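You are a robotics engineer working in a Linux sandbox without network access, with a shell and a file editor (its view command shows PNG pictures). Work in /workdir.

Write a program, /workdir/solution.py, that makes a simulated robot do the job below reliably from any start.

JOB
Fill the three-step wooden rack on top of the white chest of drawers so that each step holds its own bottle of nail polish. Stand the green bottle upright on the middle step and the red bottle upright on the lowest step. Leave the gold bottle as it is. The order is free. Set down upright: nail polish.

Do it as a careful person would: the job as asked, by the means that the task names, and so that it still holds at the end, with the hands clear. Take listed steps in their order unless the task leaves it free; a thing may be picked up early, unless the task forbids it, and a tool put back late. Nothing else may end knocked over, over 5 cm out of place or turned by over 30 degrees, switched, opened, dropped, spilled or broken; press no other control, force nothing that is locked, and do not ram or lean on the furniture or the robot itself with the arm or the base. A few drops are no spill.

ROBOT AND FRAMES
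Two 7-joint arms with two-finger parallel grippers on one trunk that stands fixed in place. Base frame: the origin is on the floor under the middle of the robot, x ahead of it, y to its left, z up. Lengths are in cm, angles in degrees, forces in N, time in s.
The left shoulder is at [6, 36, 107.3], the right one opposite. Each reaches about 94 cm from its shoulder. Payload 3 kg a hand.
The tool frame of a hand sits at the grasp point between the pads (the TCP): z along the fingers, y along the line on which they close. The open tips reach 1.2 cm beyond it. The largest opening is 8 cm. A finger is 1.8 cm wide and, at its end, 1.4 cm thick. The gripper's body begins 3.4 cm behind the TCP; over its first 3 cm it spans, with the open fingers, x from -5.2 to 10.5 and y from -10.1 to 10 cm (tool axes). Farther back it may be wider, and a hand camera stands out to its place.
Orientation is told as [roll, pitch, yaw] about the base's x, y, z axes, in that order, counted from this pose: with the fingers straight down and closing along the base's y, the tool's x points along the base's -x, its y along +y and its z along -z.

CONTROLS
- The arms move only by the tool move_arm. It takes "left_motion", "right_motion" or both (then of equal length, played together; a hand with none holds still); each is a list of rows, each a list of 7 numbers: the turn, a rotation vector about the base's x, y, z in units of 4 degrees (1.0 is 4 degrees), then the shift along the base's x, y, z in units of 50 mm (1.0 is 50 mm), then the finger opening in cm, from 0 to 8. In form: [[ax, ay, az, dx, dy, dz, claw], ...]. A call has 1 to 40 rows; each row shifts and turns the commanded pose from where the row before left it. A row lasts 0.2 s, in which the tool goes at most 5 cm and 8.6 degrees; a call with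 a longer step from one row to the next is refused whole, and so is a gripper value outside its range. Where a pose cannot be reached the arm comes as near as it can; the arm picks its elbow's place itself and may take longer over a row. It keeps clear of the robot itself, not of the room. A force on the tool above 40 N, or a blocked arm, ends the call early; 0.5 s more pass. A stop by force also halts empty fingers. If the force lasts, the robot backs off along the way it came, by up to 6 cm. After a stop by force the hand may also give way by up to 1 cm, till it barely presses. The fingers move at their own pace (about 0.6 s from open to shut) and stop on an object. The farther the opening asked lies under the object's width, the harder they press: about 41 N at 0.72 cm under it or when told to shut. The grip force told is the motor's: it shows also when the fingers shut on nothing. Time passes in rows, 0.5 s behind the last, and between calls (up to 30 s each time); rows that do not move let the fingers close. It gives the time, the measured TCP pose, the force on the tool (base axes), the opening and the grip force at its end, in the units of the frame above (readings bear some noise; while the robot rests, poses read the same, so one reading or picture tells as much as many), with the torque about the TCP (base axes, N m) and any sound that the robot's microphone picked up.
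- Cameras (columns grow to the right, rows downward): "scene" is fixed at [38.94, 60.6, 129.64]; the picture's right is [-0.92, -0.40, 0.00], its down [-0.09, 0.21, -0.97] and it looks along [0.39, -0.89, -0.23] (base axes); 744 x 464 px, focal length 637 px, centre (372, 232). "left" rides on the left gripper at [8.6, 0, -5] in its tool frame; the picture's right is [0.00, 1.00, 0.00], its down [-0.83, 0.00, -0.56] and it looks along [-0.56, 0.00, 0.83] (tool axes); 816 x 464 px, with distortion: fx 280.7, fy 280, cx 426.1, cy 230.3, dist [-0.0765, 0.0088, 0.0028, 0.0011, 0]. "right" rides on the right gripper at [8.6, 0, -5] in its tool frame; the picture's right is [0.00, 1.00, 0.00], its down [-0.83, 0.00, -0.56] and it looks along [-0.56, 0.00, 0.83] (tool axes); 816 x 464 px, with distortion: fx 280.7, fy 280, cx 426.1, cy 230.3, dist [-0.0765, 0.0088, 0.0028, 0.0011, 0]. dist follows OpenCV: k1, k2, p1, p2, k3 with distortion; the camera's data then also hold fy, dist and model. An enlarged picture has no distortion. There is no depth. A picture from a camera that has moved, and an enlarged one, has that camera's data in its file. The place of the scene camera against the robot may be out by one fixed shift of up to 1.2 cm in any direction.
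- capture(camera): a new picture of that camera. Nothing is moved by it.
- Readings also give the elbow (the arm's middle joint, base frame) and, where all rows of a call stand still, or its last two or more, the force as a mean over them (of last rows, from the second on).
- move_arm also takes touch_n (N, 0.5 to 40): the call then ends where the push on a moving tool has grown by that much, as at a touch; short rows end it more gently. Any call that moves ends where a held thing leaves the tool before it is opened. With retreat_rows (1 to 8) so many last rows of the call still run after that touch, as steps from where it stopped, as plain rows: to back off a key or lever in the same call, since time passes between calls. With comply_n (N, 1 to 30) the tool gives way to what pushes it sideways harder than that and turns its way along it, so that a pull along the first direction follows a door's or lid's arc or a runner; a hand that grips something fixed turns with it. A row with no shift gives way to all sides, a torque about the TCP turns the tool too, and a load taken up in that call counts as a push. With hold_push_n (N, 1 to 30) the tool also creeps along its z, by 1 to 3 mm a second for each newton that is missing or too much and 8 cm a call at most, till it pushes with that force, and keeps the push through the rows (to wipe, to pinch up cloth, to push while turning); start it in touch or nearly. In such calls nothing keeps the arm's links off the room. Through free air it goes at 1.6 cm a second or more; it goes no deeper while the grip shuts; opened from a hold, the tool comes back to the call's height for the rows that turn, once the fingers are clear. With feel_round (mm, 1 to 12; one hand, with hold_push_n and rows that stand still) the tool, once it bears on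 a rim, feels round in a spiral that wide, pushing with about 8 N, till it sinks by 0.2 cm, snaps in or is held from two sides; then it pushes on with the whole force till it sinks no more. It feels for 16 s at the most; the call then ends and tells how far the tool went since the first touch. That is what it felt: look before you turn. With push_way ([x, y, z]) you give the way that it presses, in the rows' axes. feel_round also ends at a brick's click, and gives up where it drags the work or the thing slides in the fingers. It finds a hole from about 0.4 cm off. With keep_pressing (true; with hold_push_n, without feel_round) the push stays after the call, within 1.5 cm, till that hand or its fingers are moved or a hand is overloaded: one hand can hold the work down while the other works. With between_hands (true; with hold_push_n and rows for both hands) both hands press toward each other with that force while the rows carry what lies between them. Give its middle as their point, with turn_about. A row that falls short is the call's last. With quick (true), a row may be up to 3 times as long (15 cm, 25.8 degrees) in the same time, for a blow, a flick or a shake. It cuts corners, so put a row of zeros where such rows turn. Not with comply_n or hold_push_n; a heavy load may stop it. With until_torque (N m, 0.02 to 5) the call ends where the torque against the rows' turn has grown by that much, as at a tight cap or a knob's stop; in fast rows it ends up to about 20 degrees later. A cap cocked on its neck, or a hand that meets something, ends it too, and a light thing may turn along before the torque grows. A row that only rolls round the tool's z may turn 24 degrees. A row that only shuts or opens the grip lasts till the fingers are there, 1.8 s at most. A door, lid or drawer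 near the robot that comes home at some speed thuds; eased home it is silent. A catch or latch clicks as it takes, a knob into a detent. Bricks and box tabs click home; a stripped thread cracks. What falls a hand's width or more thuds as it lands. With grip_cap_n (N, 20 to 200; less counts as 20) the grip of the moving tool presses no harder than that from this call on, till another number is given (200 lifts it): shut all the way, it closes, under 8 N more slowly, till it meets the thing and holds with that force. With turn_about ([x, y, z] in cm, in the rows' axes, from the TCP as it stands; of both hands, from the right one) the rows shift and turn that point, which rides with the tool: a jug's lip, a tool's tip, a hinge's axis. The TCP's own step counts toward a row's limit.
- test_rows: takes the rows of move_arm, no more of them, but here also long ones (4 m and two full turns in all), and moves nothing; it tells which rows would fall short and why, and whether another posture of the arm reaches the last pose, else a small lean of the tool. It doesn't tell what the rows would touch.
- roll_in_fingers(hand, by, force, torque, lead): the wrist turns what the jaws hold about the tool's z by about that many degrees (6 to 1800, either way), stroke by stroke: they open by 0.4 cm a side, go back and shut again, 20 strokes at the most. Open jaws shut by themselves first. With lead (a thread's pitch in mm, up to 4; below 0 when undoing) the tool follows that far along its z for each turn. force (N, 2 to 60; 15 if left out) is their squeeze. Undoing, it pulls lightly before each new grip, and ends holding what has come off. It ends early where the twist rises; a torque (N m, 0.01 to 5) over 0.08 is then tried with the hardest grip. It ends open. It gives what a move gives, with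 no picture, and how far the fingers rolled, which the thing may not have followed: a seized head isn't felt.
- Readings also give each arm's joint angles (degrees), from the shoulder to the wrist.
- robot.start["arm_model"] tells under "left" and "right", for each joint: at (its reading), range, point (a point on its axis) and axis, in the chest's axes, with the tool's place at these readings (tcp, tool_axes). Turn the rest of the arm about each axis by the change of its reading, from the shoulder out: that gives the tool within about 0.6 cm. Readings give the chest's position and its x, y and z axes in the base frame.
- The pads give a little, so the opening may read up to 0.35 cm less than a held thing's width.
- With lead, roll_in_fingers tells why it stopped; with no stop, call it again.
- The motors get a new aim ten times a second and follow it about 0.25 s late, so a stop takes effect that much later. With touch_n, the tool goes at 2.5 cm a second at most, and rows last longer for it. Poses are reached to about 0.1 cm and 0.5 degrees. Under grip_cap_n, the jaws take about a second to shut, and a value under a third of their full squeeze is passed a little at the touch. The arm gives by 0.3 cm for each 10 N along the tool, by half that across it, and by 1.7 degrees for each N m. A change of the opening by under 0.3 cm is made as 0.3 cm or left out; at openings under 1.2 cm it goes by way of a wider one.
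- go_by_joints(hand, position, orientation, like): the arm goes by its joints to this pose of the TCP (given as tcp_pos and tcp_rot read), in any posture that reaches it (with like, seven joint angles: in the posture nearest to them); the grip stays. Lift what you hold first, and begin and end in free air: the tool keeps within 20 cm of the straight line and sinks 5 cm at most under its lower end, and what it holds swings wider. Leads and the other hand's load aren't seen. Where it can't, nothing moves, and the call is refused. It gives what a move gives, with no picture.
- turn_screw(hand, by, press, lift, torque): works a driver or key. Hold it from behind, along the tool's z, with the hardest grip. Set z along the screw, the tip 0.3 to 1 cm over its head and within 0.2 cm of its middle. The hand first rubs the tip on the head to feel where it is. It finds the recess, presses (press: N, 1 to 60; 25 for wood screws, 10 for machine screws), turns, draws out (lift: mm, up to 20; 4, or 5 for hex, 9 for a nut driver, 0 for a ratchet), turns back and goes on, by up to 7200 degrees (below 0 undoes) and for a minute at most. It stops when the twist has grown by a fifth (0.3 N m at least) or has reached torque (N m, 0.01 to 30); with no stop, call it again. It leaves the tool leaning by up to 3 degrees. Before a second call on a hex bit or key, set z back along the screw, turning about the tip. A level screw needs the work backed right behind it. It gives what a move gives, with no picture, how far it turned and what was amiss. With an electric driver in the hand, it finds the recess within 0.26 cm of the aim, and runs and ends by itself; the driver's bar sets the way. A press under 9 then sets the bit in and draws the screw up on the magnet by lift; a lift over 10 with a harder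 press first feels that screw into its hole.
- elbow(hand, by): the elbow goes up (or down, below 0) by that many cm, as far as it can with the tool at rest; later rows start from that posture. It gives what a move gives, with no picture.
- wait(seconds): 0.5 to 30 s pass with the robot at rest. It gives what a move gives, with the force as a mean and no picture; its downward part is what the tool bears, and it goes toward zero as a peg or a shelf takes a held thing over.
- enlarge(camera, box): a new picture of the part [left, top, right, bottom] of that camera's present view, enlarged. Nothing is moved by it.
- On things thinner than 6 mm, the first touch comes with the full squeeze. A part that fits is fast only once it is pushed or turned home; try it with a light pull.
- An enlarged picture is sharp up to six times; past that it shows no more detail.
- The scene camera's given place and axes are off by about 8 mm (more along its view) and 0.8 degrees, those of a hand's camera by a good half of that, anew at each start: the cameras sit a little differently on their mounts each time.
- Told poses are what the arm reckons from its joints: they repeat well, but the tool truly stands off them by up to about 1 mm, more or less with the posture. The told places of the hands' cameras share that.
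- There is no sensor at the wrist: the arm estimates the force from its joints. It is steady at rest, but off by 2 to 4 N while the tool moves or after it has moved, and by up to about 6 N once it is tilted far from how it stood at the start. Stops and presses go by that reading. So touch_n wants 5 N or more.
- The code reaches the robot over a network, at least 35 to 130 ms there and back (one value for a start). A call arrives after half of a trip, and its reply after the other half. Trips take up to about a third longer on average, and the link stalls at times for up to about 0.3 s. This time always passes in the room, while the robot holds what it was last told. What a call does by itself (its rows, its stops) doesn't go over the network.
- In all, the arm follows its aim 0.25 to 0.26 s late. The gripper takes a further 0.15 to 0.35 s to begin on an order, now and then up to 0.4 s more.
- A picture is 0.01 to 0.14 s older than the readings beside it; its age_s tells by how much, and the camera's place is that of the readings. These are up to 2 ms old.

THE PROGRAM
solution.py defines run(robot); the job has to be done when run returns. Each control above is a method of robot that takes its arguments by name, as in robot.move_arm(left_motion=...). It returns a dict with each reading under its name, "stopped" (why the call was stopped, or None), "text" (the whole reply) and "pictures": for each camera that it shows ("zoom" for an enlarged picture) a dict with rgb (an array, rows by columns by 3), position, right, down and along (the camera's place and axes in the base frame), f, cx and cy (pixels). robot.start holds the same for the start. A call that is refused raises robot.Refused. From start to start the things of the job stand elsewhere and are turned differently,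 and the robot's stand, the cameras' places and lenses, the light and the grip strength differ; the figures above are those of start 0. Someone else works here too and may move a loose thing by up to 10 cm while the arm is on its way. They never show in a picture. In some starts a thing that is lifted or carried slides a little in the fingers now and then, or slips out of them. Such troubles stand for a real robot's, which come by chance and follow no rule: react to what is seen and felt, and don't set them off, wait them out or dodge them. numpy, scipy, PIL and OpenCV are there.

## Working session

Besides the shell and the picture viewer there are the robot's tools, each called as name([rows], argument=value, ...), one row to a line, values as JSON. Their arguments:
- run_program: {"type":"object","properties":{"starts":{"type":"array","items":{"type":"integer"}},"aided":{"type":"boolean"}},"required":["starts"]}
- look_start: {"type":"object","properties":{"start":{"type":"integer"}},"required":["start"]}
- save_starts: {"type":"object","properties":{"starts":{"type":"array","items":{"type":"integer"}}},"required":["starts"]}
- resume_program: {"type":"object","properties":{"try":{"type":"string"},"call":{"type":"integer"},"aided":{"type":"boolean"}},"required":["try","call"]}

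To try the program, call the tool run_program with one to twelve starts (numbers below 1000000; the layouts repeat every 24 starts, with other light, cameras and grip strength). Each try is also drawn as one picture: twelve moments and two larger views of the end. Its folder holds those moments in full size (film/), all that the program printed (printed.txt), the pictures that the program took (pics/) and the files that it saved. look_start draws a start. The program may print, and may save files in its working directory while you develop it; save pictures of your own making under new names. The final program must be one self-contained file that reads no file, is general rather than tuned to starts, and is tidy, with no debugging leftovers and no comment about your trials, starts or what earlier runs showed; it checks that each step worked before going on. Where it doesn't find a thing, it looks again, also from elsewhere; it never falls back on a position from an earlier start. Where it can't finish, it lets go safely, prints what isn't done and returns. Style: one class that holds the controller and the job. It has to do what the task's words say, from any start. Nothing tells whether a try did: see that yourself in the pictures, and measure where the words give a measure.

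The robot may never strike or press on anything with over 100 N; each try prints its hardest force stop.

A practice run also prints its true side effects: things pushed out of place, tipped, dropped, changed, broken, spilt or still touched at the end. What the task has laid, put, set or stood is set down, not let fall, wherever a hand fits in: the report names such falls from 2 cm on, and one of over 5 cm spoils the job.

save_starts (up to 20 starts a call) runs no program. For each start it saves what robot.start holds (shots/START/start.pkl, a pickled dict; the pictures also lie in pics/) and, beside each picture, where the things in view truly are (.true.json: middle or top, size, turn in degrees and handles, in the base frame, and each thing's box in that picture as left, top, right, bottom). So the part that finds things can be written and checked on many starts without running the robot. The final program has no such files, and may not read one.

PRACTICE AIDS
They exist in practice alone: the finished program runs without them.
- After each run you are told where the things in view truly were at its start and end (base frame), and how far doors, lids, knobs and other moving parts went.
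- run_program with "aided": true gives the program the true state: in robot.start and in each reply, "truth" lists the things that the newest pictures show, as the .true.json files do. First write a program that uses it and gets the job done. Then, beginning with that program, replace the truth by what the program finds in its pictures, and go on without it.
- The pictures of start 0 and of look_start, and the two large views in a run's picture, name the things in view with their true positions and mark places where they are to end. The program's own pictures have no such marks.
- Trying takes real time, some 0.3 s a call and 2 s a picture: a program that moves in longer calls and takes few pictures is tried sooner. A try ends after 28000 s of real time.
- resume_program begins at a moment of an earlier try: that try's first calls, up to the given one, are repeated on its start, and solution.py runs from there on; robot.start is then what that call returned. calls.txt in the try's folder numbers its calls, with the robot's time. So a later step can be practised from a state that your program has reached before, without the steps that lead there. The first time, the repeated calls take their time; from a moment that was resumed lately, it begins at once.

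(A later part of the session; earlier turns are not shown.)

run_program(starts=[1000,2345,7777,31415,50021,123456,271828,400009,555555,700003,864202,999983])

```text
start 1000: the program ran to its end; ended at 96 s after 72 calls; force stops 0; side effects: none; picture: runs/022_start1000/film.png
truly, at the start (base frame, cm): nail polish bottle middle [67.0, -15.0, 94.3], turned -90.0 degrees; polish rack middle step top [87.2, -5.0, 96.7], turned -90.0 degrees; nail polish bottle middle [67.0, 5.0, 94.3], turned -90.0 degrees; polish rack front step top [82.2, -5.0, 93.2], turned -90.0 degrees; polish brush cap middle [67.0, 5.0, 95.8], turned -90.0 degrees; polish brush cap middle [67.0, -15.0, 95.8], turned -90.0 degrees; polish brush cap middle [92.2, 5.0, 104.0], turned -90.0 degrees
truly, at the end (base frame, cm): nail polish bottle middle [87.4, -8.0, 99.0], turned -94.0 degrees; polish rack middle step top [87.2, -5.0, 96.7], turned -90.0 degrees; nail polish bottle middle [82.3, -1.0, 95.5], turned -110.0 degrees; polish rack front step top [82.2, -5.0, 93.2], turned -90.0 degrees; polish brush cap middle [82.3, -1.0, 97.0], turned -110.0 degrees; polish brush cap middle [87.4, -8.0, 100.5], turned -94.0 degrees; polish brush cap middle [92.2, 5.0, 104.0], turned -90.0 degrees; polish rack middle [87.0, -5.0, 96.4], turned -90.0 degrees; nail polish bottle middle [92.2, 5.0, 102.5], turned -90.0 degrees; top craft chest drawer middle [74.1, -5.0, 79.7], slid to 0.0 (shut 0.0, open 34.3)
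truly, parts that move: top craft chest drawer slides from 0 (shut) to 343 (open) mm: 0 at the start, 0 to 0 on the way, 0 at the end; second craft chest drawer slides from 0 (shut) to 343 (open) mm: 0 at the start, 0 to 0 on the way, 0 at the end; mixer cup slides from 0 (shut) to 3 (open) mm: -0 at the start, -0 to -0 on the way, -0 at the end
The green bottle stands on the middle step.
The red bottle stands on the lowest step.

start 2345: the program ran to its end; ended at 91 s after 72 calls; force stops 0; side effects: none; picture: runs/022_start2345/film.png
truly, at the start (base frame, cm): nail polish bottle middle [65.5, -20.0, 94.3], turned -90.0 degrees; polish rack middle step top [85.7, -10.0, 96.7], turned -90.0 degrees; nail polish bottle middle [65.5, 0.0, 94.3], turned -90.0 degrees; polish rack front step top [80.7, -10.0, 93.2], turned -90.0 degrees; polish brush cap middle [65.5, -20.0, 95.8], turned -90.0 degrees; polish brush cap middle [65.5, 0.0, 95.8], turned -90.0 degrees
truly, at the end (base frame, cm): nail polish bottle middle [85.8, -13.0, 99.0], turned -90.0 degrees; polish rack middle step top [85.7, -10.0, 96.7], turned -90.0 degrees; nail polish bottle middle [80.9, -5.1, 95.5], turned -104.0 degrees; polish rack front step top [80.7, -10.0, 93.2], turned -90.0 degrees; polish brush cap middle [80.9, -5.1, 97.0], turned -104.0 degrees; polish brush cap middle [85.8, -13.0, 100.5], turned -90.0 degrees; polish brush cap middle [90.7, 0.0, 104.0], turned -90.0 degrees; polish rack middle [85.5, -10.0, 96.4], turned -90.0 degrees; nail polish bottle middle [90.7, 0.0, 102.5], turned -90.0 degrees; top craft chest drawer middle [74.1, -10.0, 79.7], slid to 0.0 (shut 0.0, open 34.3)
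truly, parts that move: top craft chest drawer slides from 0 (shut) to 343 (open) mm: 0 at the start, 0 to 0 on the way, 0 at the end; second craft chest drawer slides from 0 (shut) to 343 (open) mm: 0 at the start, 0 to 0 on the way, 0 at the end
The green bottle stands on the middle step.
The red bottle stands on the lowest step.

start 7777: the program ran to its end; ended at 149 s after 118 calls; force stops 0; side effects: none; picture: runs/022_start7777/film.png
truly, at the start (base frame, cm): nail polish bottle middle [67.0, -25.0, 94.3], turned -90.0 degrees; polish rack middle step top [87.2, -15.0, 96.7], turned -90.0 degrees; nail polish bottle middle [67.0, -5.0, 94.3], turned -90.0 degrees; polish rack front step top [82.2, -15.0, 93.2], turned -90.0 degrees; polish brush cap middle [67.0, -25.0, 95.8], turned -90.0 degrees; polish brush cap middle [67.0, -5.0, 95.8], turned -90.0 degrees
truly, at the end (base frame, cm): nail polish bottle middle [87.4, -16.8, 99.0], turned -86.0 degrees; polish rack middle step top [87.2, -15.0, 96.7], turned -90.0 degrees; nail polish bottle middle [82.4, -9.0, 95.5], turned -90.0 degrees; polish rack front step top [82.2, -15.0, 93.2], turned -90.0 degrees; polish brush cap middle [82.4, -9.0, 97.0], turned -90.0 degrees; polish brush cap middle [87.4, -16.8, 100.5], turned -86.0 degrees; polish brush cap middle [92.2, -5.0, 104.0], turned -90.0 degrees; polish rack middle [87.0, -15.0, 96.4], turned -90.0 degrees; nail polish bottle middle [92.2, -5.0, 102.5], turned -90.0 degrees; top craft chest drawer middle [74.1, -15.0, 79.7], slid to 0.0 (shut 0.0, open 34.3)
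truly, parts that move: top craft chest drawer slides from 0 (shut) to 343 (open) mm: 0 at the start, 0 to 0 on the way, 0 at the end; second craft chest drawer slides from 0 (shut) to 343 (open) mm: 0 at the start, 0 to 0 on the way, 0 at the end; mixer cup slides from 0 (shut) to 3 (open) mm: -0 at the start, -0 to -0 on the way, -0 at the end
The red bottle has slid in the fingers.
The red bottle has slid in the fingers.
The red bottle has slid in the fingers.
The green bottle stands on the middle step.
The red bottle stands on the lowest step.

start 31415: the program ran to its end; ended at 88 s after 72 calls; force stops 0; side effects: none; picture: runs/022_start31415/film.png
truly, at the start (base frame, cm): nail polish bottle middle [67.1, -20.0, 94.3], turned -90.0 degrees; polish rack middle step top [87.3, -10.0, 96.7], turned -90.0 degrees; nail polish bottle middle [67.1, 0.0, 94.3], turned -90.0 degrees; polish rack front step top [82.3, -10.0, 93.2], turned -90.0 degrees; polish brush cap middle [67.1, -20.0, 95.8], turned -90.0 degrees; polish brush cap middle [67.1, 0.0, 95.8], turned -90.0 degrees; polish brush cap middle [92.3, 0.0, 104.0], turned -90.0 degrees; nail polish bottle middle [92.3, 0.0, 102.5], turned -90.0 degrees
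truly, at the end (base frame, cm): nail polish bottle middle [87.4, -12.9, 99.0], turned -90.0 degrees; polish rack middle step top [87.3, -10.0, 96.7], turned -90.0 degrees; nail polish bottle middle [82.5, -5.0, 95.5], turned -105.0 degrees; polish rack front step top [82.3, -10.0, 93.2], turned -90.0 degrees; polish brush cap middle [82.5, -5.0, 97.0], turned -105.0 degrees; polish brush cap middle [87.4, -12.9, 100.5], turned -90.0 degrees; polish brush cap middle [92.3, 0.0, 104.0], turned -90.0 degrees; polish rack middle [87.1, -10.0, 96.4], turned -90.0 degrees; nail polish bottle middle [92.3, 0.0, 102.5], turned -90.0 degrees; top craft chest drawer middle [74.1, -10.0, 79.7], slid to 0.0 (shut 0.0, open 34.3)
truly, parts that move: top craft chest drawer slides from 0 (shut) to 343 (open) mm: 0 at the start, 0 to 0 on the way, 0 at the end; second craft chest drawer slides from 0 (shut) to 343 (open) mm: 0 at the start, 0 to 0 on the way, 0 at the end; mixer cup slides from 0 (shut) to 3 (open) mm: -0 at the start, -0 to -0 on the way, -0 at the end
The green bottle stands on the middle step.
The red bottle stands on the lowest step.

start 50021: the program ran to its end; ended at 92 s after 72 calls; force stops 0; side effects: none; picture: runs/022_start50021/film.png
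truly, at the start (base frame, cm): nail polish bottle middle [64.6, -15.0, 94.3], turned -90.0 degrees; polish rack middle step top [84.8, -5.0, 96.7], turned -90.0 degrees; nail polish bottle middle [64.6, 5.0, 94.3], turned -90.0 degrees; polish rack front step top [79.8, -5.0, 93.2], turned -90.0 degrees; polish brush cap middle [64.6, -15.0, 95.8], turned -90.0 degrees; polish brush cap middle [64.6, 5.0, 95.8], turned -90.0 degrees; polish brush cap middle [89.8, 5.0, 104.0], turned -90.0 degrees; remover bottle cap middle [75.0, 34.0, 88.8], turned -102.0 degrees; nail polish bottle middle [89.8, 5.0, 102.5], turned -90.0 degrees
truly, at the end (base frame, cm): nail polish bottle middle [84.9, -7.9, 99.0], turned -95.0 degrees; polish rack middle step top [84.8, -5.0, 96.7], turned -90.0 degrees; nail polish bottle middle [80.0, 0.1, 95.5], turned -109.0 degrees; polish rack front step top [79.8, -5.0, 93.2], turned -90.0 degrees; polish brush cap middle [80.0, 0.1, 97.0], turned -109.0 degrees; polish brush cap middle [84.9, -7.9, 100.5], turned -95.0 degrees; polish brush cap middle [89.8, 5.0, 104.0], turned -90.0 degrees; polish rack middle [84.6, -5.0, 96.4], turned -90.0 degrees; nail polish bottle middle [89.8, 5.0, 102.5], turned -90.0 degrees; top craft chest drawer middle [74.1, -5.0, 79.7], slid to 0.0 (shut 0.0, open 34.3)
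truly, parts that move: top craft chest drawer slides from 0 (shut) to 343 (open) mm: 0 at the start, 0 to 0 on the way, 0 at the end; second craft chest drawer slides from 0 (shut) to 343 (open) mm: 0 at the start, 0 to 0 on the way, 0 at the end
The green bottle stands on the middle step.
The red bottle stands on the lowest step.

start 123456: the program ran to its end; ended at 90 s after 72 calls; force stops 0; side effects: none; picture: runs/022_start123456/film.png
truly, at the start (base frame, cm): nail polish bottle middle [72.5, -20.0, 94.3], turned -90.0 degrees; polish rack middle step top [92.7, -10.0, 96.7], turned -90.0 degrees; nail polish bottle middle [72.5, 0.0, 94.3], turned -90.0 degrees; polish rack front step top [87.7, -10.0, 93.2], turned -90.0 degrees; polish brush cap middle [72.5, 0.0, 95.8], turned -90.0 degrees; remover bottle cap middle [75.0, 29.0, 88.8], turned -102.0 degrees; polish brush cap middle [72.5, -20.0, 95.8], turned -90.0 degrees; remover bottle middle [75.0, 29.0, 82.6], turned -102.0 degrees; polish brush cap middle [97.7, 0.0, 104.0], turned -90.0 degrees; nail polish bottle middle [97.7, 0.0, 102.5], turned -90.0 degrees
truly, at the end (base frame, cm): nail polish bottle middle [92.7, -17.9, 99.0], turned -90.0 degrees; polish rack middle step top [92.7, -10.0, 96.7], turned -90.0 degrees; nail polish bottle middle [87.8, -7.9, 95.5], turned -105.0 degrees; polish rack front step top [87.7, -10.0, 93.2], turned -90.0 degrees; polish brush cap middle [87.8, -7.9, 97.0], turned -105.0 degrees; polish brush cap middle [92.7, -17.9, 100.5], turned -90.0 degrees; polish brush cap middle [97.7, 0.0, 104.0], turned -90.0 degrees; polish rack middle [92.5, -10.0, 96.4], turned -90.0 degrees; nail polish bottle middle [97.7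, 0.0, 102.5], turned -90.0 degrees; top craft chest drawer middle [74.1, -10.0, 79.7], slid to 0.0 (shut 0.0, open 34.3)
truly, parts that move: top craft chest drawer slides from 0 (shut) to 343 (open) mm: 0 at the start, 0 to 0 on the way, 0 at the end; second craft chest drawer slides from 0 (shut) to 343 (open) mm: 0 at the start, 0 to 0 on the way, 0 at the end; mixer cup slides from 0 (shut) to 3 (open) mm: -0 at the start, -0 to -0 on the way, -0 at the end
The green bottle stands on the middle step.
The red bottle stands on the lowest step.

start 271828: the program ran to its end; ended at 89 s after 72 calls; force stops 0; side effects: none; picture: runs/022_start271828/film.png
truly, at the start (base frame, cm): nail polish bottle middle [64.4, -20.0, 94.3], turned -90.0 degrees; polish rack middle step top [84.6, -10.0, 96.7], turned -90.0 degrees; nail polish bottle middle [64.4, 0.0, 94.3], turned -90.0 degrees; polish rack front step top [79.6, -10.0, 93.2], turned -90.0 degrees; polish brush cap middle [64.4, -20.0, 95.8], turned -90.0 degrees; polish brush cap middle [64.4, 0.0, 95.8], turned -90.0 degrees; remover bottle cap middle [75.0, 29.0, 88.8], turned -102.0 degrees; polish brush cap middle [89.6, 0.0, 104.0], turned -90.0 degrees; nail polish bottle middle [89.6, 0.0, 102.5], turned -90.0 degrees; remover bottle middle [75.0, 29.0, 82.6], turned -102.0 degrees; polish rack middle [84.4, -10.0, 96.4], turned -90.0 degrees
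truly, at the end (base frame, cm): nail polish bottle middle [84.8, -13.0, 99.0], turned -90.0 degrees; polish rack middle step top [84.6, -10.0, 96.7], turned -90.0 degrees; nail polish bottle middle [79.7, -6.0, 95.5], turned -109.0 degrees; polish rack front step top [79.6, -10.0, 93.2], turned -90.0 degrees; polish brush cap middle [79.7, -6.0, 97.0], turned -109.0 degrees; polish brush cap middle [84.8, -13.0, 100.5], turned -90.0 degrees; polish brush cap middle [89.6, 0.0, 104.0], turned -90.0 degrees; polish rack middle [84.4, -10.0, 96.4], turned -90.0 degrees; nail polish bottle middle [89.6, 0.0, 102.5], turned -90.0 degrees; top craft chest drawer middle [74.1, -10.0, 79.7], slid to 0.0 (shut 0.0, open 34.3)
truly, parts that move: top craft chest drawer slides from 0 (shut) to 343 (open) mm: 0 at the start, 0 to 0 on the way, 0 at the end; second craft chest drawer slides from 0 (shut) to 343 (open) mm: 0 at the start, 0 to 0 on the way, 0 at the end
The green bottle stands on the middle step.
The red bottle stands on the lowest step.

start 400009: the program ran to its end; ended at 87 s after 72 calls; force stops 0; side effects: none; picture: runs/022_start400009/film.png
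truly, at the start (base frame, cm): nail polish bottle middle [67.0, -25.0, 94.3], turned -90.0 degrees; polish rack middle step top [87.2, -15.0, 96.7], turned -90.0 degrees; nail polish bottle middle [67.0, -5.0, 94.3], turned -90.0 degrees; polish rack front step top [82.2, -15.0, 93.2], turned -90.0 degrees; polish brush cap middle [67.0, -25.0, 95.8], turned -90.0 degrees; polish brush cap middle [67.0, -5.0, 95.8], turned -90.0 degrees; remover bottle cap middle [75.0, 24.0, 88.8], turned -102.0 degrees; polish brush cap middle [92.2, -5.0, 104.0], turned -90.0 degrees; nail polish bottle middle [92.2, -5.0, 102.5], turned -90.0 degrees; remover bottle middle [75.0, 24.0, 82.6], turned -102.0 degrees
truly, at the end (base frame, cm): nail polish bottle middle [87.4, -16.9, 99.0], turned -85.0 degrees; polish rack middle step top [87.2, -15.0, 96.7], turned -90.0 degrees; nail polish bottle middle [82.4, -9.0, 95.5], turned -105.0 degrees; polish rack front step top [82.2, -15.0, 93.2], turned -90.0 degrees; polish brush cap middle [82.4, -9.0, 97.0], turned -105.0 degrees; polish brush cap middle [87.4, -16.9, 100.5], turned -85.0 degrees; polish brush cap middle [92.2, -5.0, 104.0], turned -90.0 degrees; polish rack middle [87.0, -15.0, 96.4], turned -90.0 degrees; nail polish bottle middle [92.2, -5.0, 102.5], turned -90.0 degrees; top craft chest drawer middle [74.1, -15.0, 79.7], slid to 0.0 (shut 0.0, open 34.3)
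truly, parts that move: top craft chest drawer slides from 0 (shut) to 343 (open) mm: 0 at the start, 0 to 0 on the way, 0 at the end; second craft chest drawer slides from 0 (shut) to 343 (open) mm: 0 at the start, 0 to 0 on the way, 0 at the end; mixer cup slides from 0 (shut) to 3 (open) mm: -0 at the start, -0 to -0 on the way, -0 at the end
The green bottle stands on the middle step.
The red bottle stands on the lowest step.

start 555555: the program ran to its end; ended at 95 s after 72 calls; force stops 0; side effects: none; picture: runs/022_start555555/film.png
truly, at the start (base frame, cm): nail polish bottle middle [70.0, -11.9, 94.3], turned -90.0 degrees; polish rack middle step top [90.2, -1.9, 96.7], turned -90.0 degrees; nail polish bottle middle [70.0, 8.1, 94.3], turned -90.0 degrees; polish rack front step top [85.2, -1.9, 93.2], turned -90.0 degrees; polish brush cap middle [70.0, 8.1, 95.8], turned -90.0 degrees; polish brush cap middle [70.0, -11.9, 95.8], turned -90.0 degrees; remover bottle cap middle [75.0, 34.0, 88.8], turned -102.0 degrees; polish brush cap middle [95.2, 8.1, 104.0], turned -90.0 degrees; remover bottle middle [75.0, 34.0, 82.6], turned -102.0 degrees; nail polish bottle middle [95.2, 8.1, 102.5], turned -90.0 degrees
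truly, at the end (base frame, cm): nail polish bottle middle [90.3, -9.8, 99.0], turned -94.0 degrees; polish rack middle step top [90.2, -1.9, 96.7], turned -90.0 degrees; nail polish bottle middle [85.4, -2.0, 95.5], turned -111.0 degrees; polish rack front step top [85.2, -1.9, 93.2], turned -90.0 degrees; polish brush cap middle [85.4, -2.0, 97.0], turned -111.0 degrees; polish brush cap middle [90.3, -9.8, 100.5], turned -94.0 degrees; polish brush cap middle [95.2, 8.1, 104.0], turned -90.0 degrees; polish rack middle [90.0, -1.9, 96.4], turned -90.0 degrees; nail polish bottle middle [95.2, 8.1, 102.5], turned -90.0 degrees; top craft chest drawer middle [74.1, -5.0, 79.7], slid to 0.0 (shut 0.0, open 34.3)
truly, parts that move: top craft chest drawer slides from 0 (shut) to 343 (open) mm: 0 at the start, 0 to 0 on the way, 0 at the end; second craft chest drawer slides from 0 (shut) to 343 (open) mm: 0 at the start, 0 to 0 on the way, 0 at the end; mixer cup slides from 0 (shut) to 3 (open) mm: -0 at the start, -0 to -0 on the way, -0 at the end
The green bottle stands on the middle step.
The red bottle stands on the lowest step.

start 700003: the program ran to its end; ended at 92 s after 70 calls; force stops 0; side effects: none; picture: runs/022_start700003/film.png
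truly, at the start (base frame, cm): nail polish bottle middle [69.4, -20.0, 94.3], turned -90.0 degrees; polish rack middle step top [89.6, -10.0, 96.7], turned -90.0 degrees; nail polish bottle middle [69.4, 0.0, 94.3], turned -90.0 degrees; polish rack front step top [84.6, -10.0, 93.2], turned -90.0 degrees; polish brush cap middle [69.4, -20.0, 95.8], turned -90.0 degrees; polish brush cap middle [69.4, 0.0, 95.8], turned -90.0 degrees
truly, at the end (base frame, cm): nail polish bottle middle [89.7, -14.0, 99.0], turned -90.0 degrees; polish rack middle step top [89.6, -10.0, 96.7], turned -90.0 degrees; nail polish bottle middle [84.8, -6.0, 95.5], turned -105.0 degrees; polish rack front step top [84.6, -10.0, 93.2], turned -90.0 degrees; polish brush cap middle [84.8, -6.0, 97.0], turned -105.0 degrees; polish brush cap middle [89.7, -14.0, 100.5], turned -90.0 degrees; polish brush cap middle [94.6, 0.0, 104.0], turned -90.0 degrees; polish rack middle [89.4, -10.0, 96.4], turned -90.0 degrees; nail polish bottle middle [94.6, 0.0, 102.5], turned -90.0 degrees; top craft chest drawer middle [79.1, -10.0, 79.7], slid to 0.0 (shut 0.0, open 34.3)
truly, parts that move: top craft chest drawer slides from 0 (shut) to 343 (open) mm: 0 at the start, 0 to 0 on the way, 0 at the end; second craft chest drawer slides from 0 (shut) to 343 (open) mm: 0 at the start, 0 to 0 on the way, 0 at the end
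The green bottle stands on the middle step.
The red bottle stands on the lowest step.

start 864202: the program ran to its end; ended at 145 s after 118 calls; force stops 0; side effects: none; picture: runs/022_start864202/film.png
truly, at the start (base frame, cm): nail polish bottle middle [72.7, -25.0, 94.3], turned -90.0 degrees; polish rack middle step top [92.9, -15.0, 96.7], turned -90.0 degrees; nail polish bottle middle [72.7, -5.0, 94.3], turned -90.0 degrees; polish rack front step top [87.9, -15.0, 93.2], turned -90.0 degrees; polish brush cap middle [72.7, -25.0, 95.8], turned -90.0 degrees; polish brush cap middle [72.7, -5.0, 95.8], turned -90.0 degrees
truly, at the end (base frame, cm): nail polish bottle middle [93.0, -19.0, 99.0], turned -88.0 degrees; polish rack middle step top [92.9, -15.0, 96.7], turned -90.0 degrees; nail polish bottle middle [88.1, -11.1, 95.5], turned -90.0 degrees; polish rack front step top [87.9, -15.0, 93.2], turned -90.0 degrees; polish brush cap middle [88.1, -11.1, 97.0], turned -90.0 degrees; polish brush cap middle [93.0, -19.0, 100.5], turned -88.0 degrees; polish brush cap middle [97.9, -5.0, 104.0], turned -90.0 degrees; polish rack middle [92.7, -15.0, 96.4], turned -90.0 degrees; nail polish bottle middle [97.9, -5.0, 102.5], turned -90.0 degrees; top craft chest drawer middle [74.1, -15.0, 79.7], slid to 0.0 (shut 0.0, open 34.3)
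truly, parts that move: top craft chest drawer slides from 0 (shut) to 343 (open) mm: 0 at the start, 0 to 0 on the way, 0 at the end; second craft chest drawer slides from 0 (shut) to 343 (open) mm: 0 at the start, 0 to 0 on the way, 0 at the end; mixer cup slides from 0 (shut) to 3 (open) mm: -0 at the start, -0 to -0 on the way, -0 at the end
The green bottle has slid in the fingers.
The green bottle has slid in the fingers.
The green bottle has slipped out of the fingers.
The red bottle has slid in the fingers.
The green bottle stands on the middle step.
The red bottle stands on the lowest step.

start 999983: the program ran to its end; ended at 87 s after 72 calls; force stops 0; side effects: none; picture: runs/022_start999983/film.png
truly, at the start (base frame, cm): nail polish bottle middle [67.1, -20.0, 94.3], turned -90.0 degrees; polish rack middle step top [87.3, -10.0, 96.7], turned -90.0 degrees; nail polish bottle middle [67.1, 0.0, 94.3], turned -90.0 degrees; polish rack front step top [82.3, -10.0, 93.2], turned -90.0 degrees; polish brush cap middle [67.1, -20.0, 95.8], turned -90.0 degrees; polish brush cap middle [67.1, 0.0, 95.8], turned -90.0 degrees; remover bottle cap middle [75.0, 29.0, 88.8], turned -102.0 degrees; polish brush cap middle [92.3, 0.0, 104.0], turned -90.0 degrees; nail polish bottle middle [92.3, 0.0, 102.5], turned -90.0 degrees
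truly, at the end (base frame, cm): nail polish bottle middle [87.5, -12.9, 99.0], turned -90.0 degrees; polish rack middle step top [87.3, -10.0, 96.7], turned -90.0 degrees; nail polish bottle middle [82.4, -4.9, 95.5], turned -105.0 degrees; polish rack front step top [82.3, -10.0, 93.2], turned -90.0 degrees; polish brush cap middle [82.4, -4.9, 97.0], turned -105.0 degrees; polish brush cap middle [87.5, -12.9, 100.5], turned -90.0 degrees; polish brush cap middle [92.3, 0.0, 104.0], turned -90.0 degrees; polish rack middle [87.1, -10.0, 96.4], turned -90.0 degrees; nail polish bottle middle [92.3, 0.0, 102.5], turned -90.0 degrees; top craft chest drawer middle [74.1, -10.0, 79.7], slid to 0.0 (shut 0.0, open 34.3)
truly, parts that move: top craft chest drawer slides from 0 (shut) to 343 (open) mm: 0 at the start, 0 to 0 on the way, 0 at the end; second craft chest drawer slides from 0 (shut) to 343 (open) mm: 0 at the start, 0 to 0 on the way, 0 at the end; mixer cup slides from 0 (shut) to 3 (open) mm: -0 at the start, -0 to -0 on the way, -0 at the end
The green bottle stands on the middle step.
The red bottle stands on the lowest step.
```

```bash
cd /workdir/dev; python3 - <<'EOF'
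import glob,cv2,numpy as np
rows=[]
for s in [1000, 2345, 7777, 31415, 50021, 123456, 271828, 400009, 555555, 700003, 864202, 999983]:
    d=f'/workdir/runs/022_start{s}'
    z=sorted(glob.glob(d+'/pics/*zoom*.png'))
    a=cv2.imread(d+'/film.png')[400:600,960:1280]; b=cv2.imread(z[-2])
    b=np.clip(b*(190/np.percentile(b,92)),0,255).astype(np.uint8)
    b=cv2.resize(b[:,130:690],(270,224),interpolation=cv2.INTER_AREA); a=cv2.resize(a,(358,224))[:,:300]
    t=np.hstack([a,b]); cv2.putText(t,str(s),(60,18),0,0.6,(0,255,255),2); rows.append(t)
cv2.imwrite('/workdir/pics/end.png',np.vstack([np.hstack(rows[i:i+3]) for i in range(0,12,3)]))
cv2.imwrite('/workdir/pics/a.png',cv2.imread('/workdir/runs/022_start864202/film.png')[:600])
EOF
cmp core.py ../solution.py && echo same; grep -n "#" ../solution.py | grep -v -- "-----" | cut -c1-130
```

```text
same
23:# The chest's top counts as level -1, the steps as levels 0 to 2. A lane runs along each level.
31:# The arms keep within these distances from the rack's middle, clear of the walls.
34:# The bottle's parts as cylinders: radius, lower end, upper end.
38:# The hand as boxes in the tool frame, with the spacing of their sample points. The y of the
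39:# finger's boxes and of the pad's outline, as the hand's camera sees it, counts from the pad's face.
48:# Angles between the fingers and a bottle's axis, best first; above 0 the camera is at the cap's side.
51:# Where a lying bottle is held: the height on its axis, how far beyond the TCP, and its radius there.
54:# Heights: of a carried bottle above its level, added to that over a lip, and of the TCP above the chest.
57:# In the rack's frame: the hand's places for a survey (x, y, tilt), its place for a close look at
58:# the rack, the points that it looks at, and how far from the rack a bottle is sought.
64:# What a transfer may be for, best first: whether it starts from a standing bottle, and the most tries.
68:# The least matches between model and picture that count as seen.
86:        self.hand = None             # the working hand
87:        self.opening = 8.0           # the opening asked of its fingers
88:        self.rack = None             # x, y, z and yaw
89:        self.bottles = {}            # by colour, as last seen
90:        self.colour = None           # the bottle that is being worked on
91:        self.held = None             # its grip, while it is held
92:        self.firm_x = LANE_X[CHEST]  # how far before the rack the chest is known to reach
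93:        self.tries = Counter()       # by colour and purpose
94:        self.setbacks = Counter()    # by hand and grip
95:        self.fallen = set()          # bottles that were lifted but not set down
471:        # Seen from one end, the cap's glossy side mirrors its surroundings and only its top is dark.
1001:            # A bottle cannot slide upwards, so it is never taken to hang higher than it did.
```

View /workdir/pics/end.png

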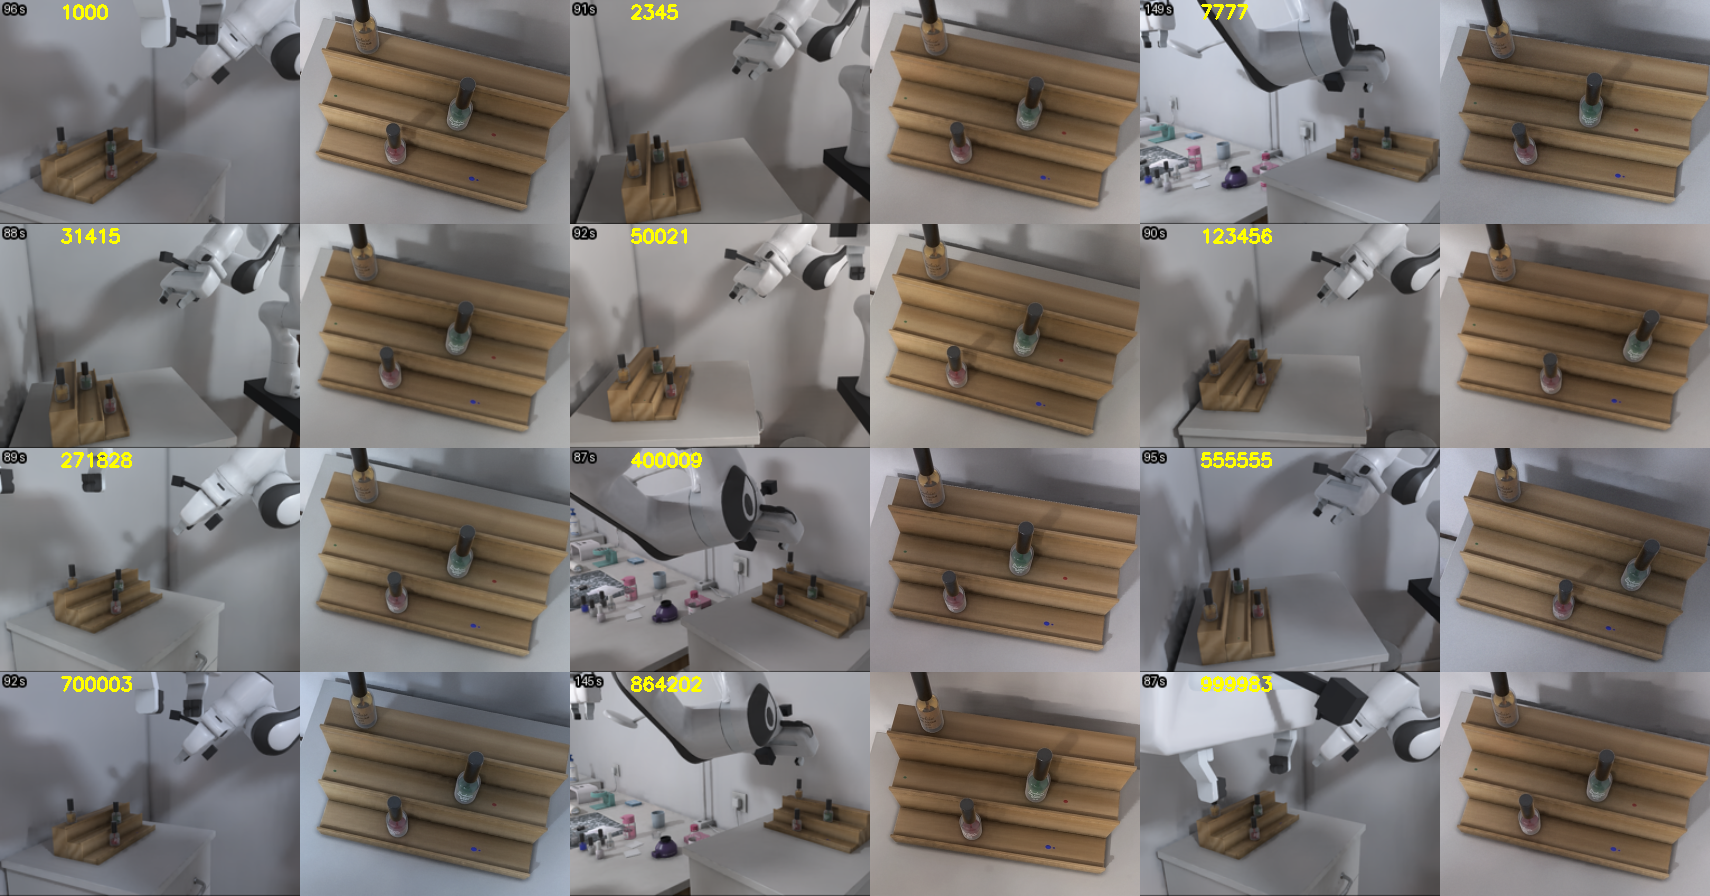

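View /workdir/pics/a.png

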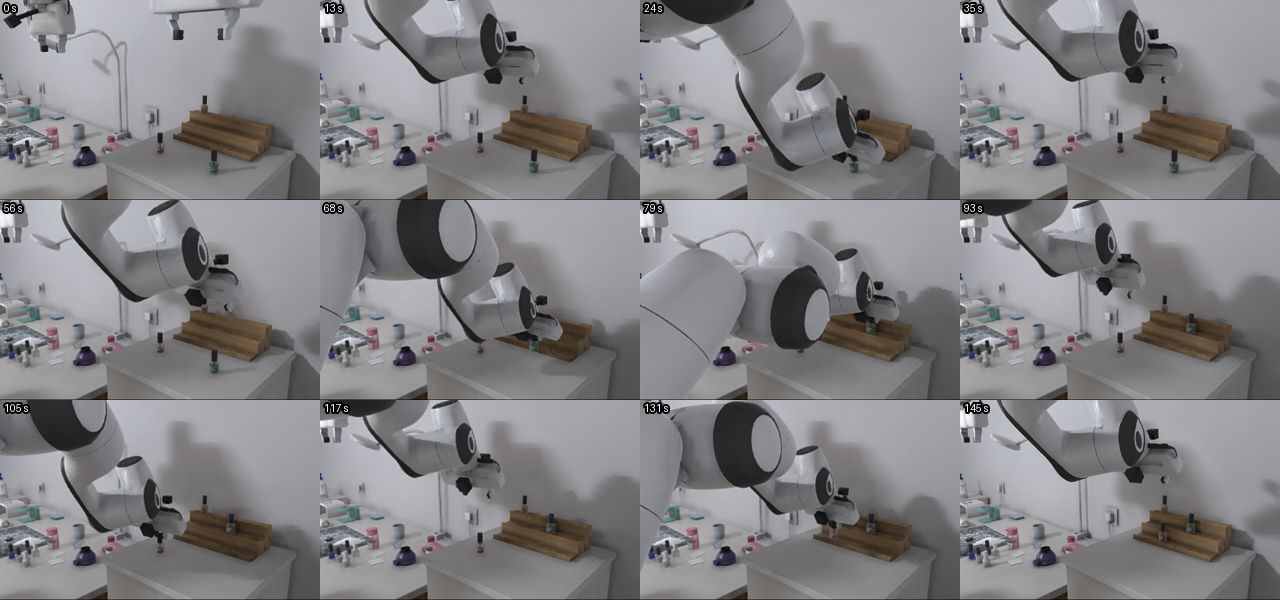

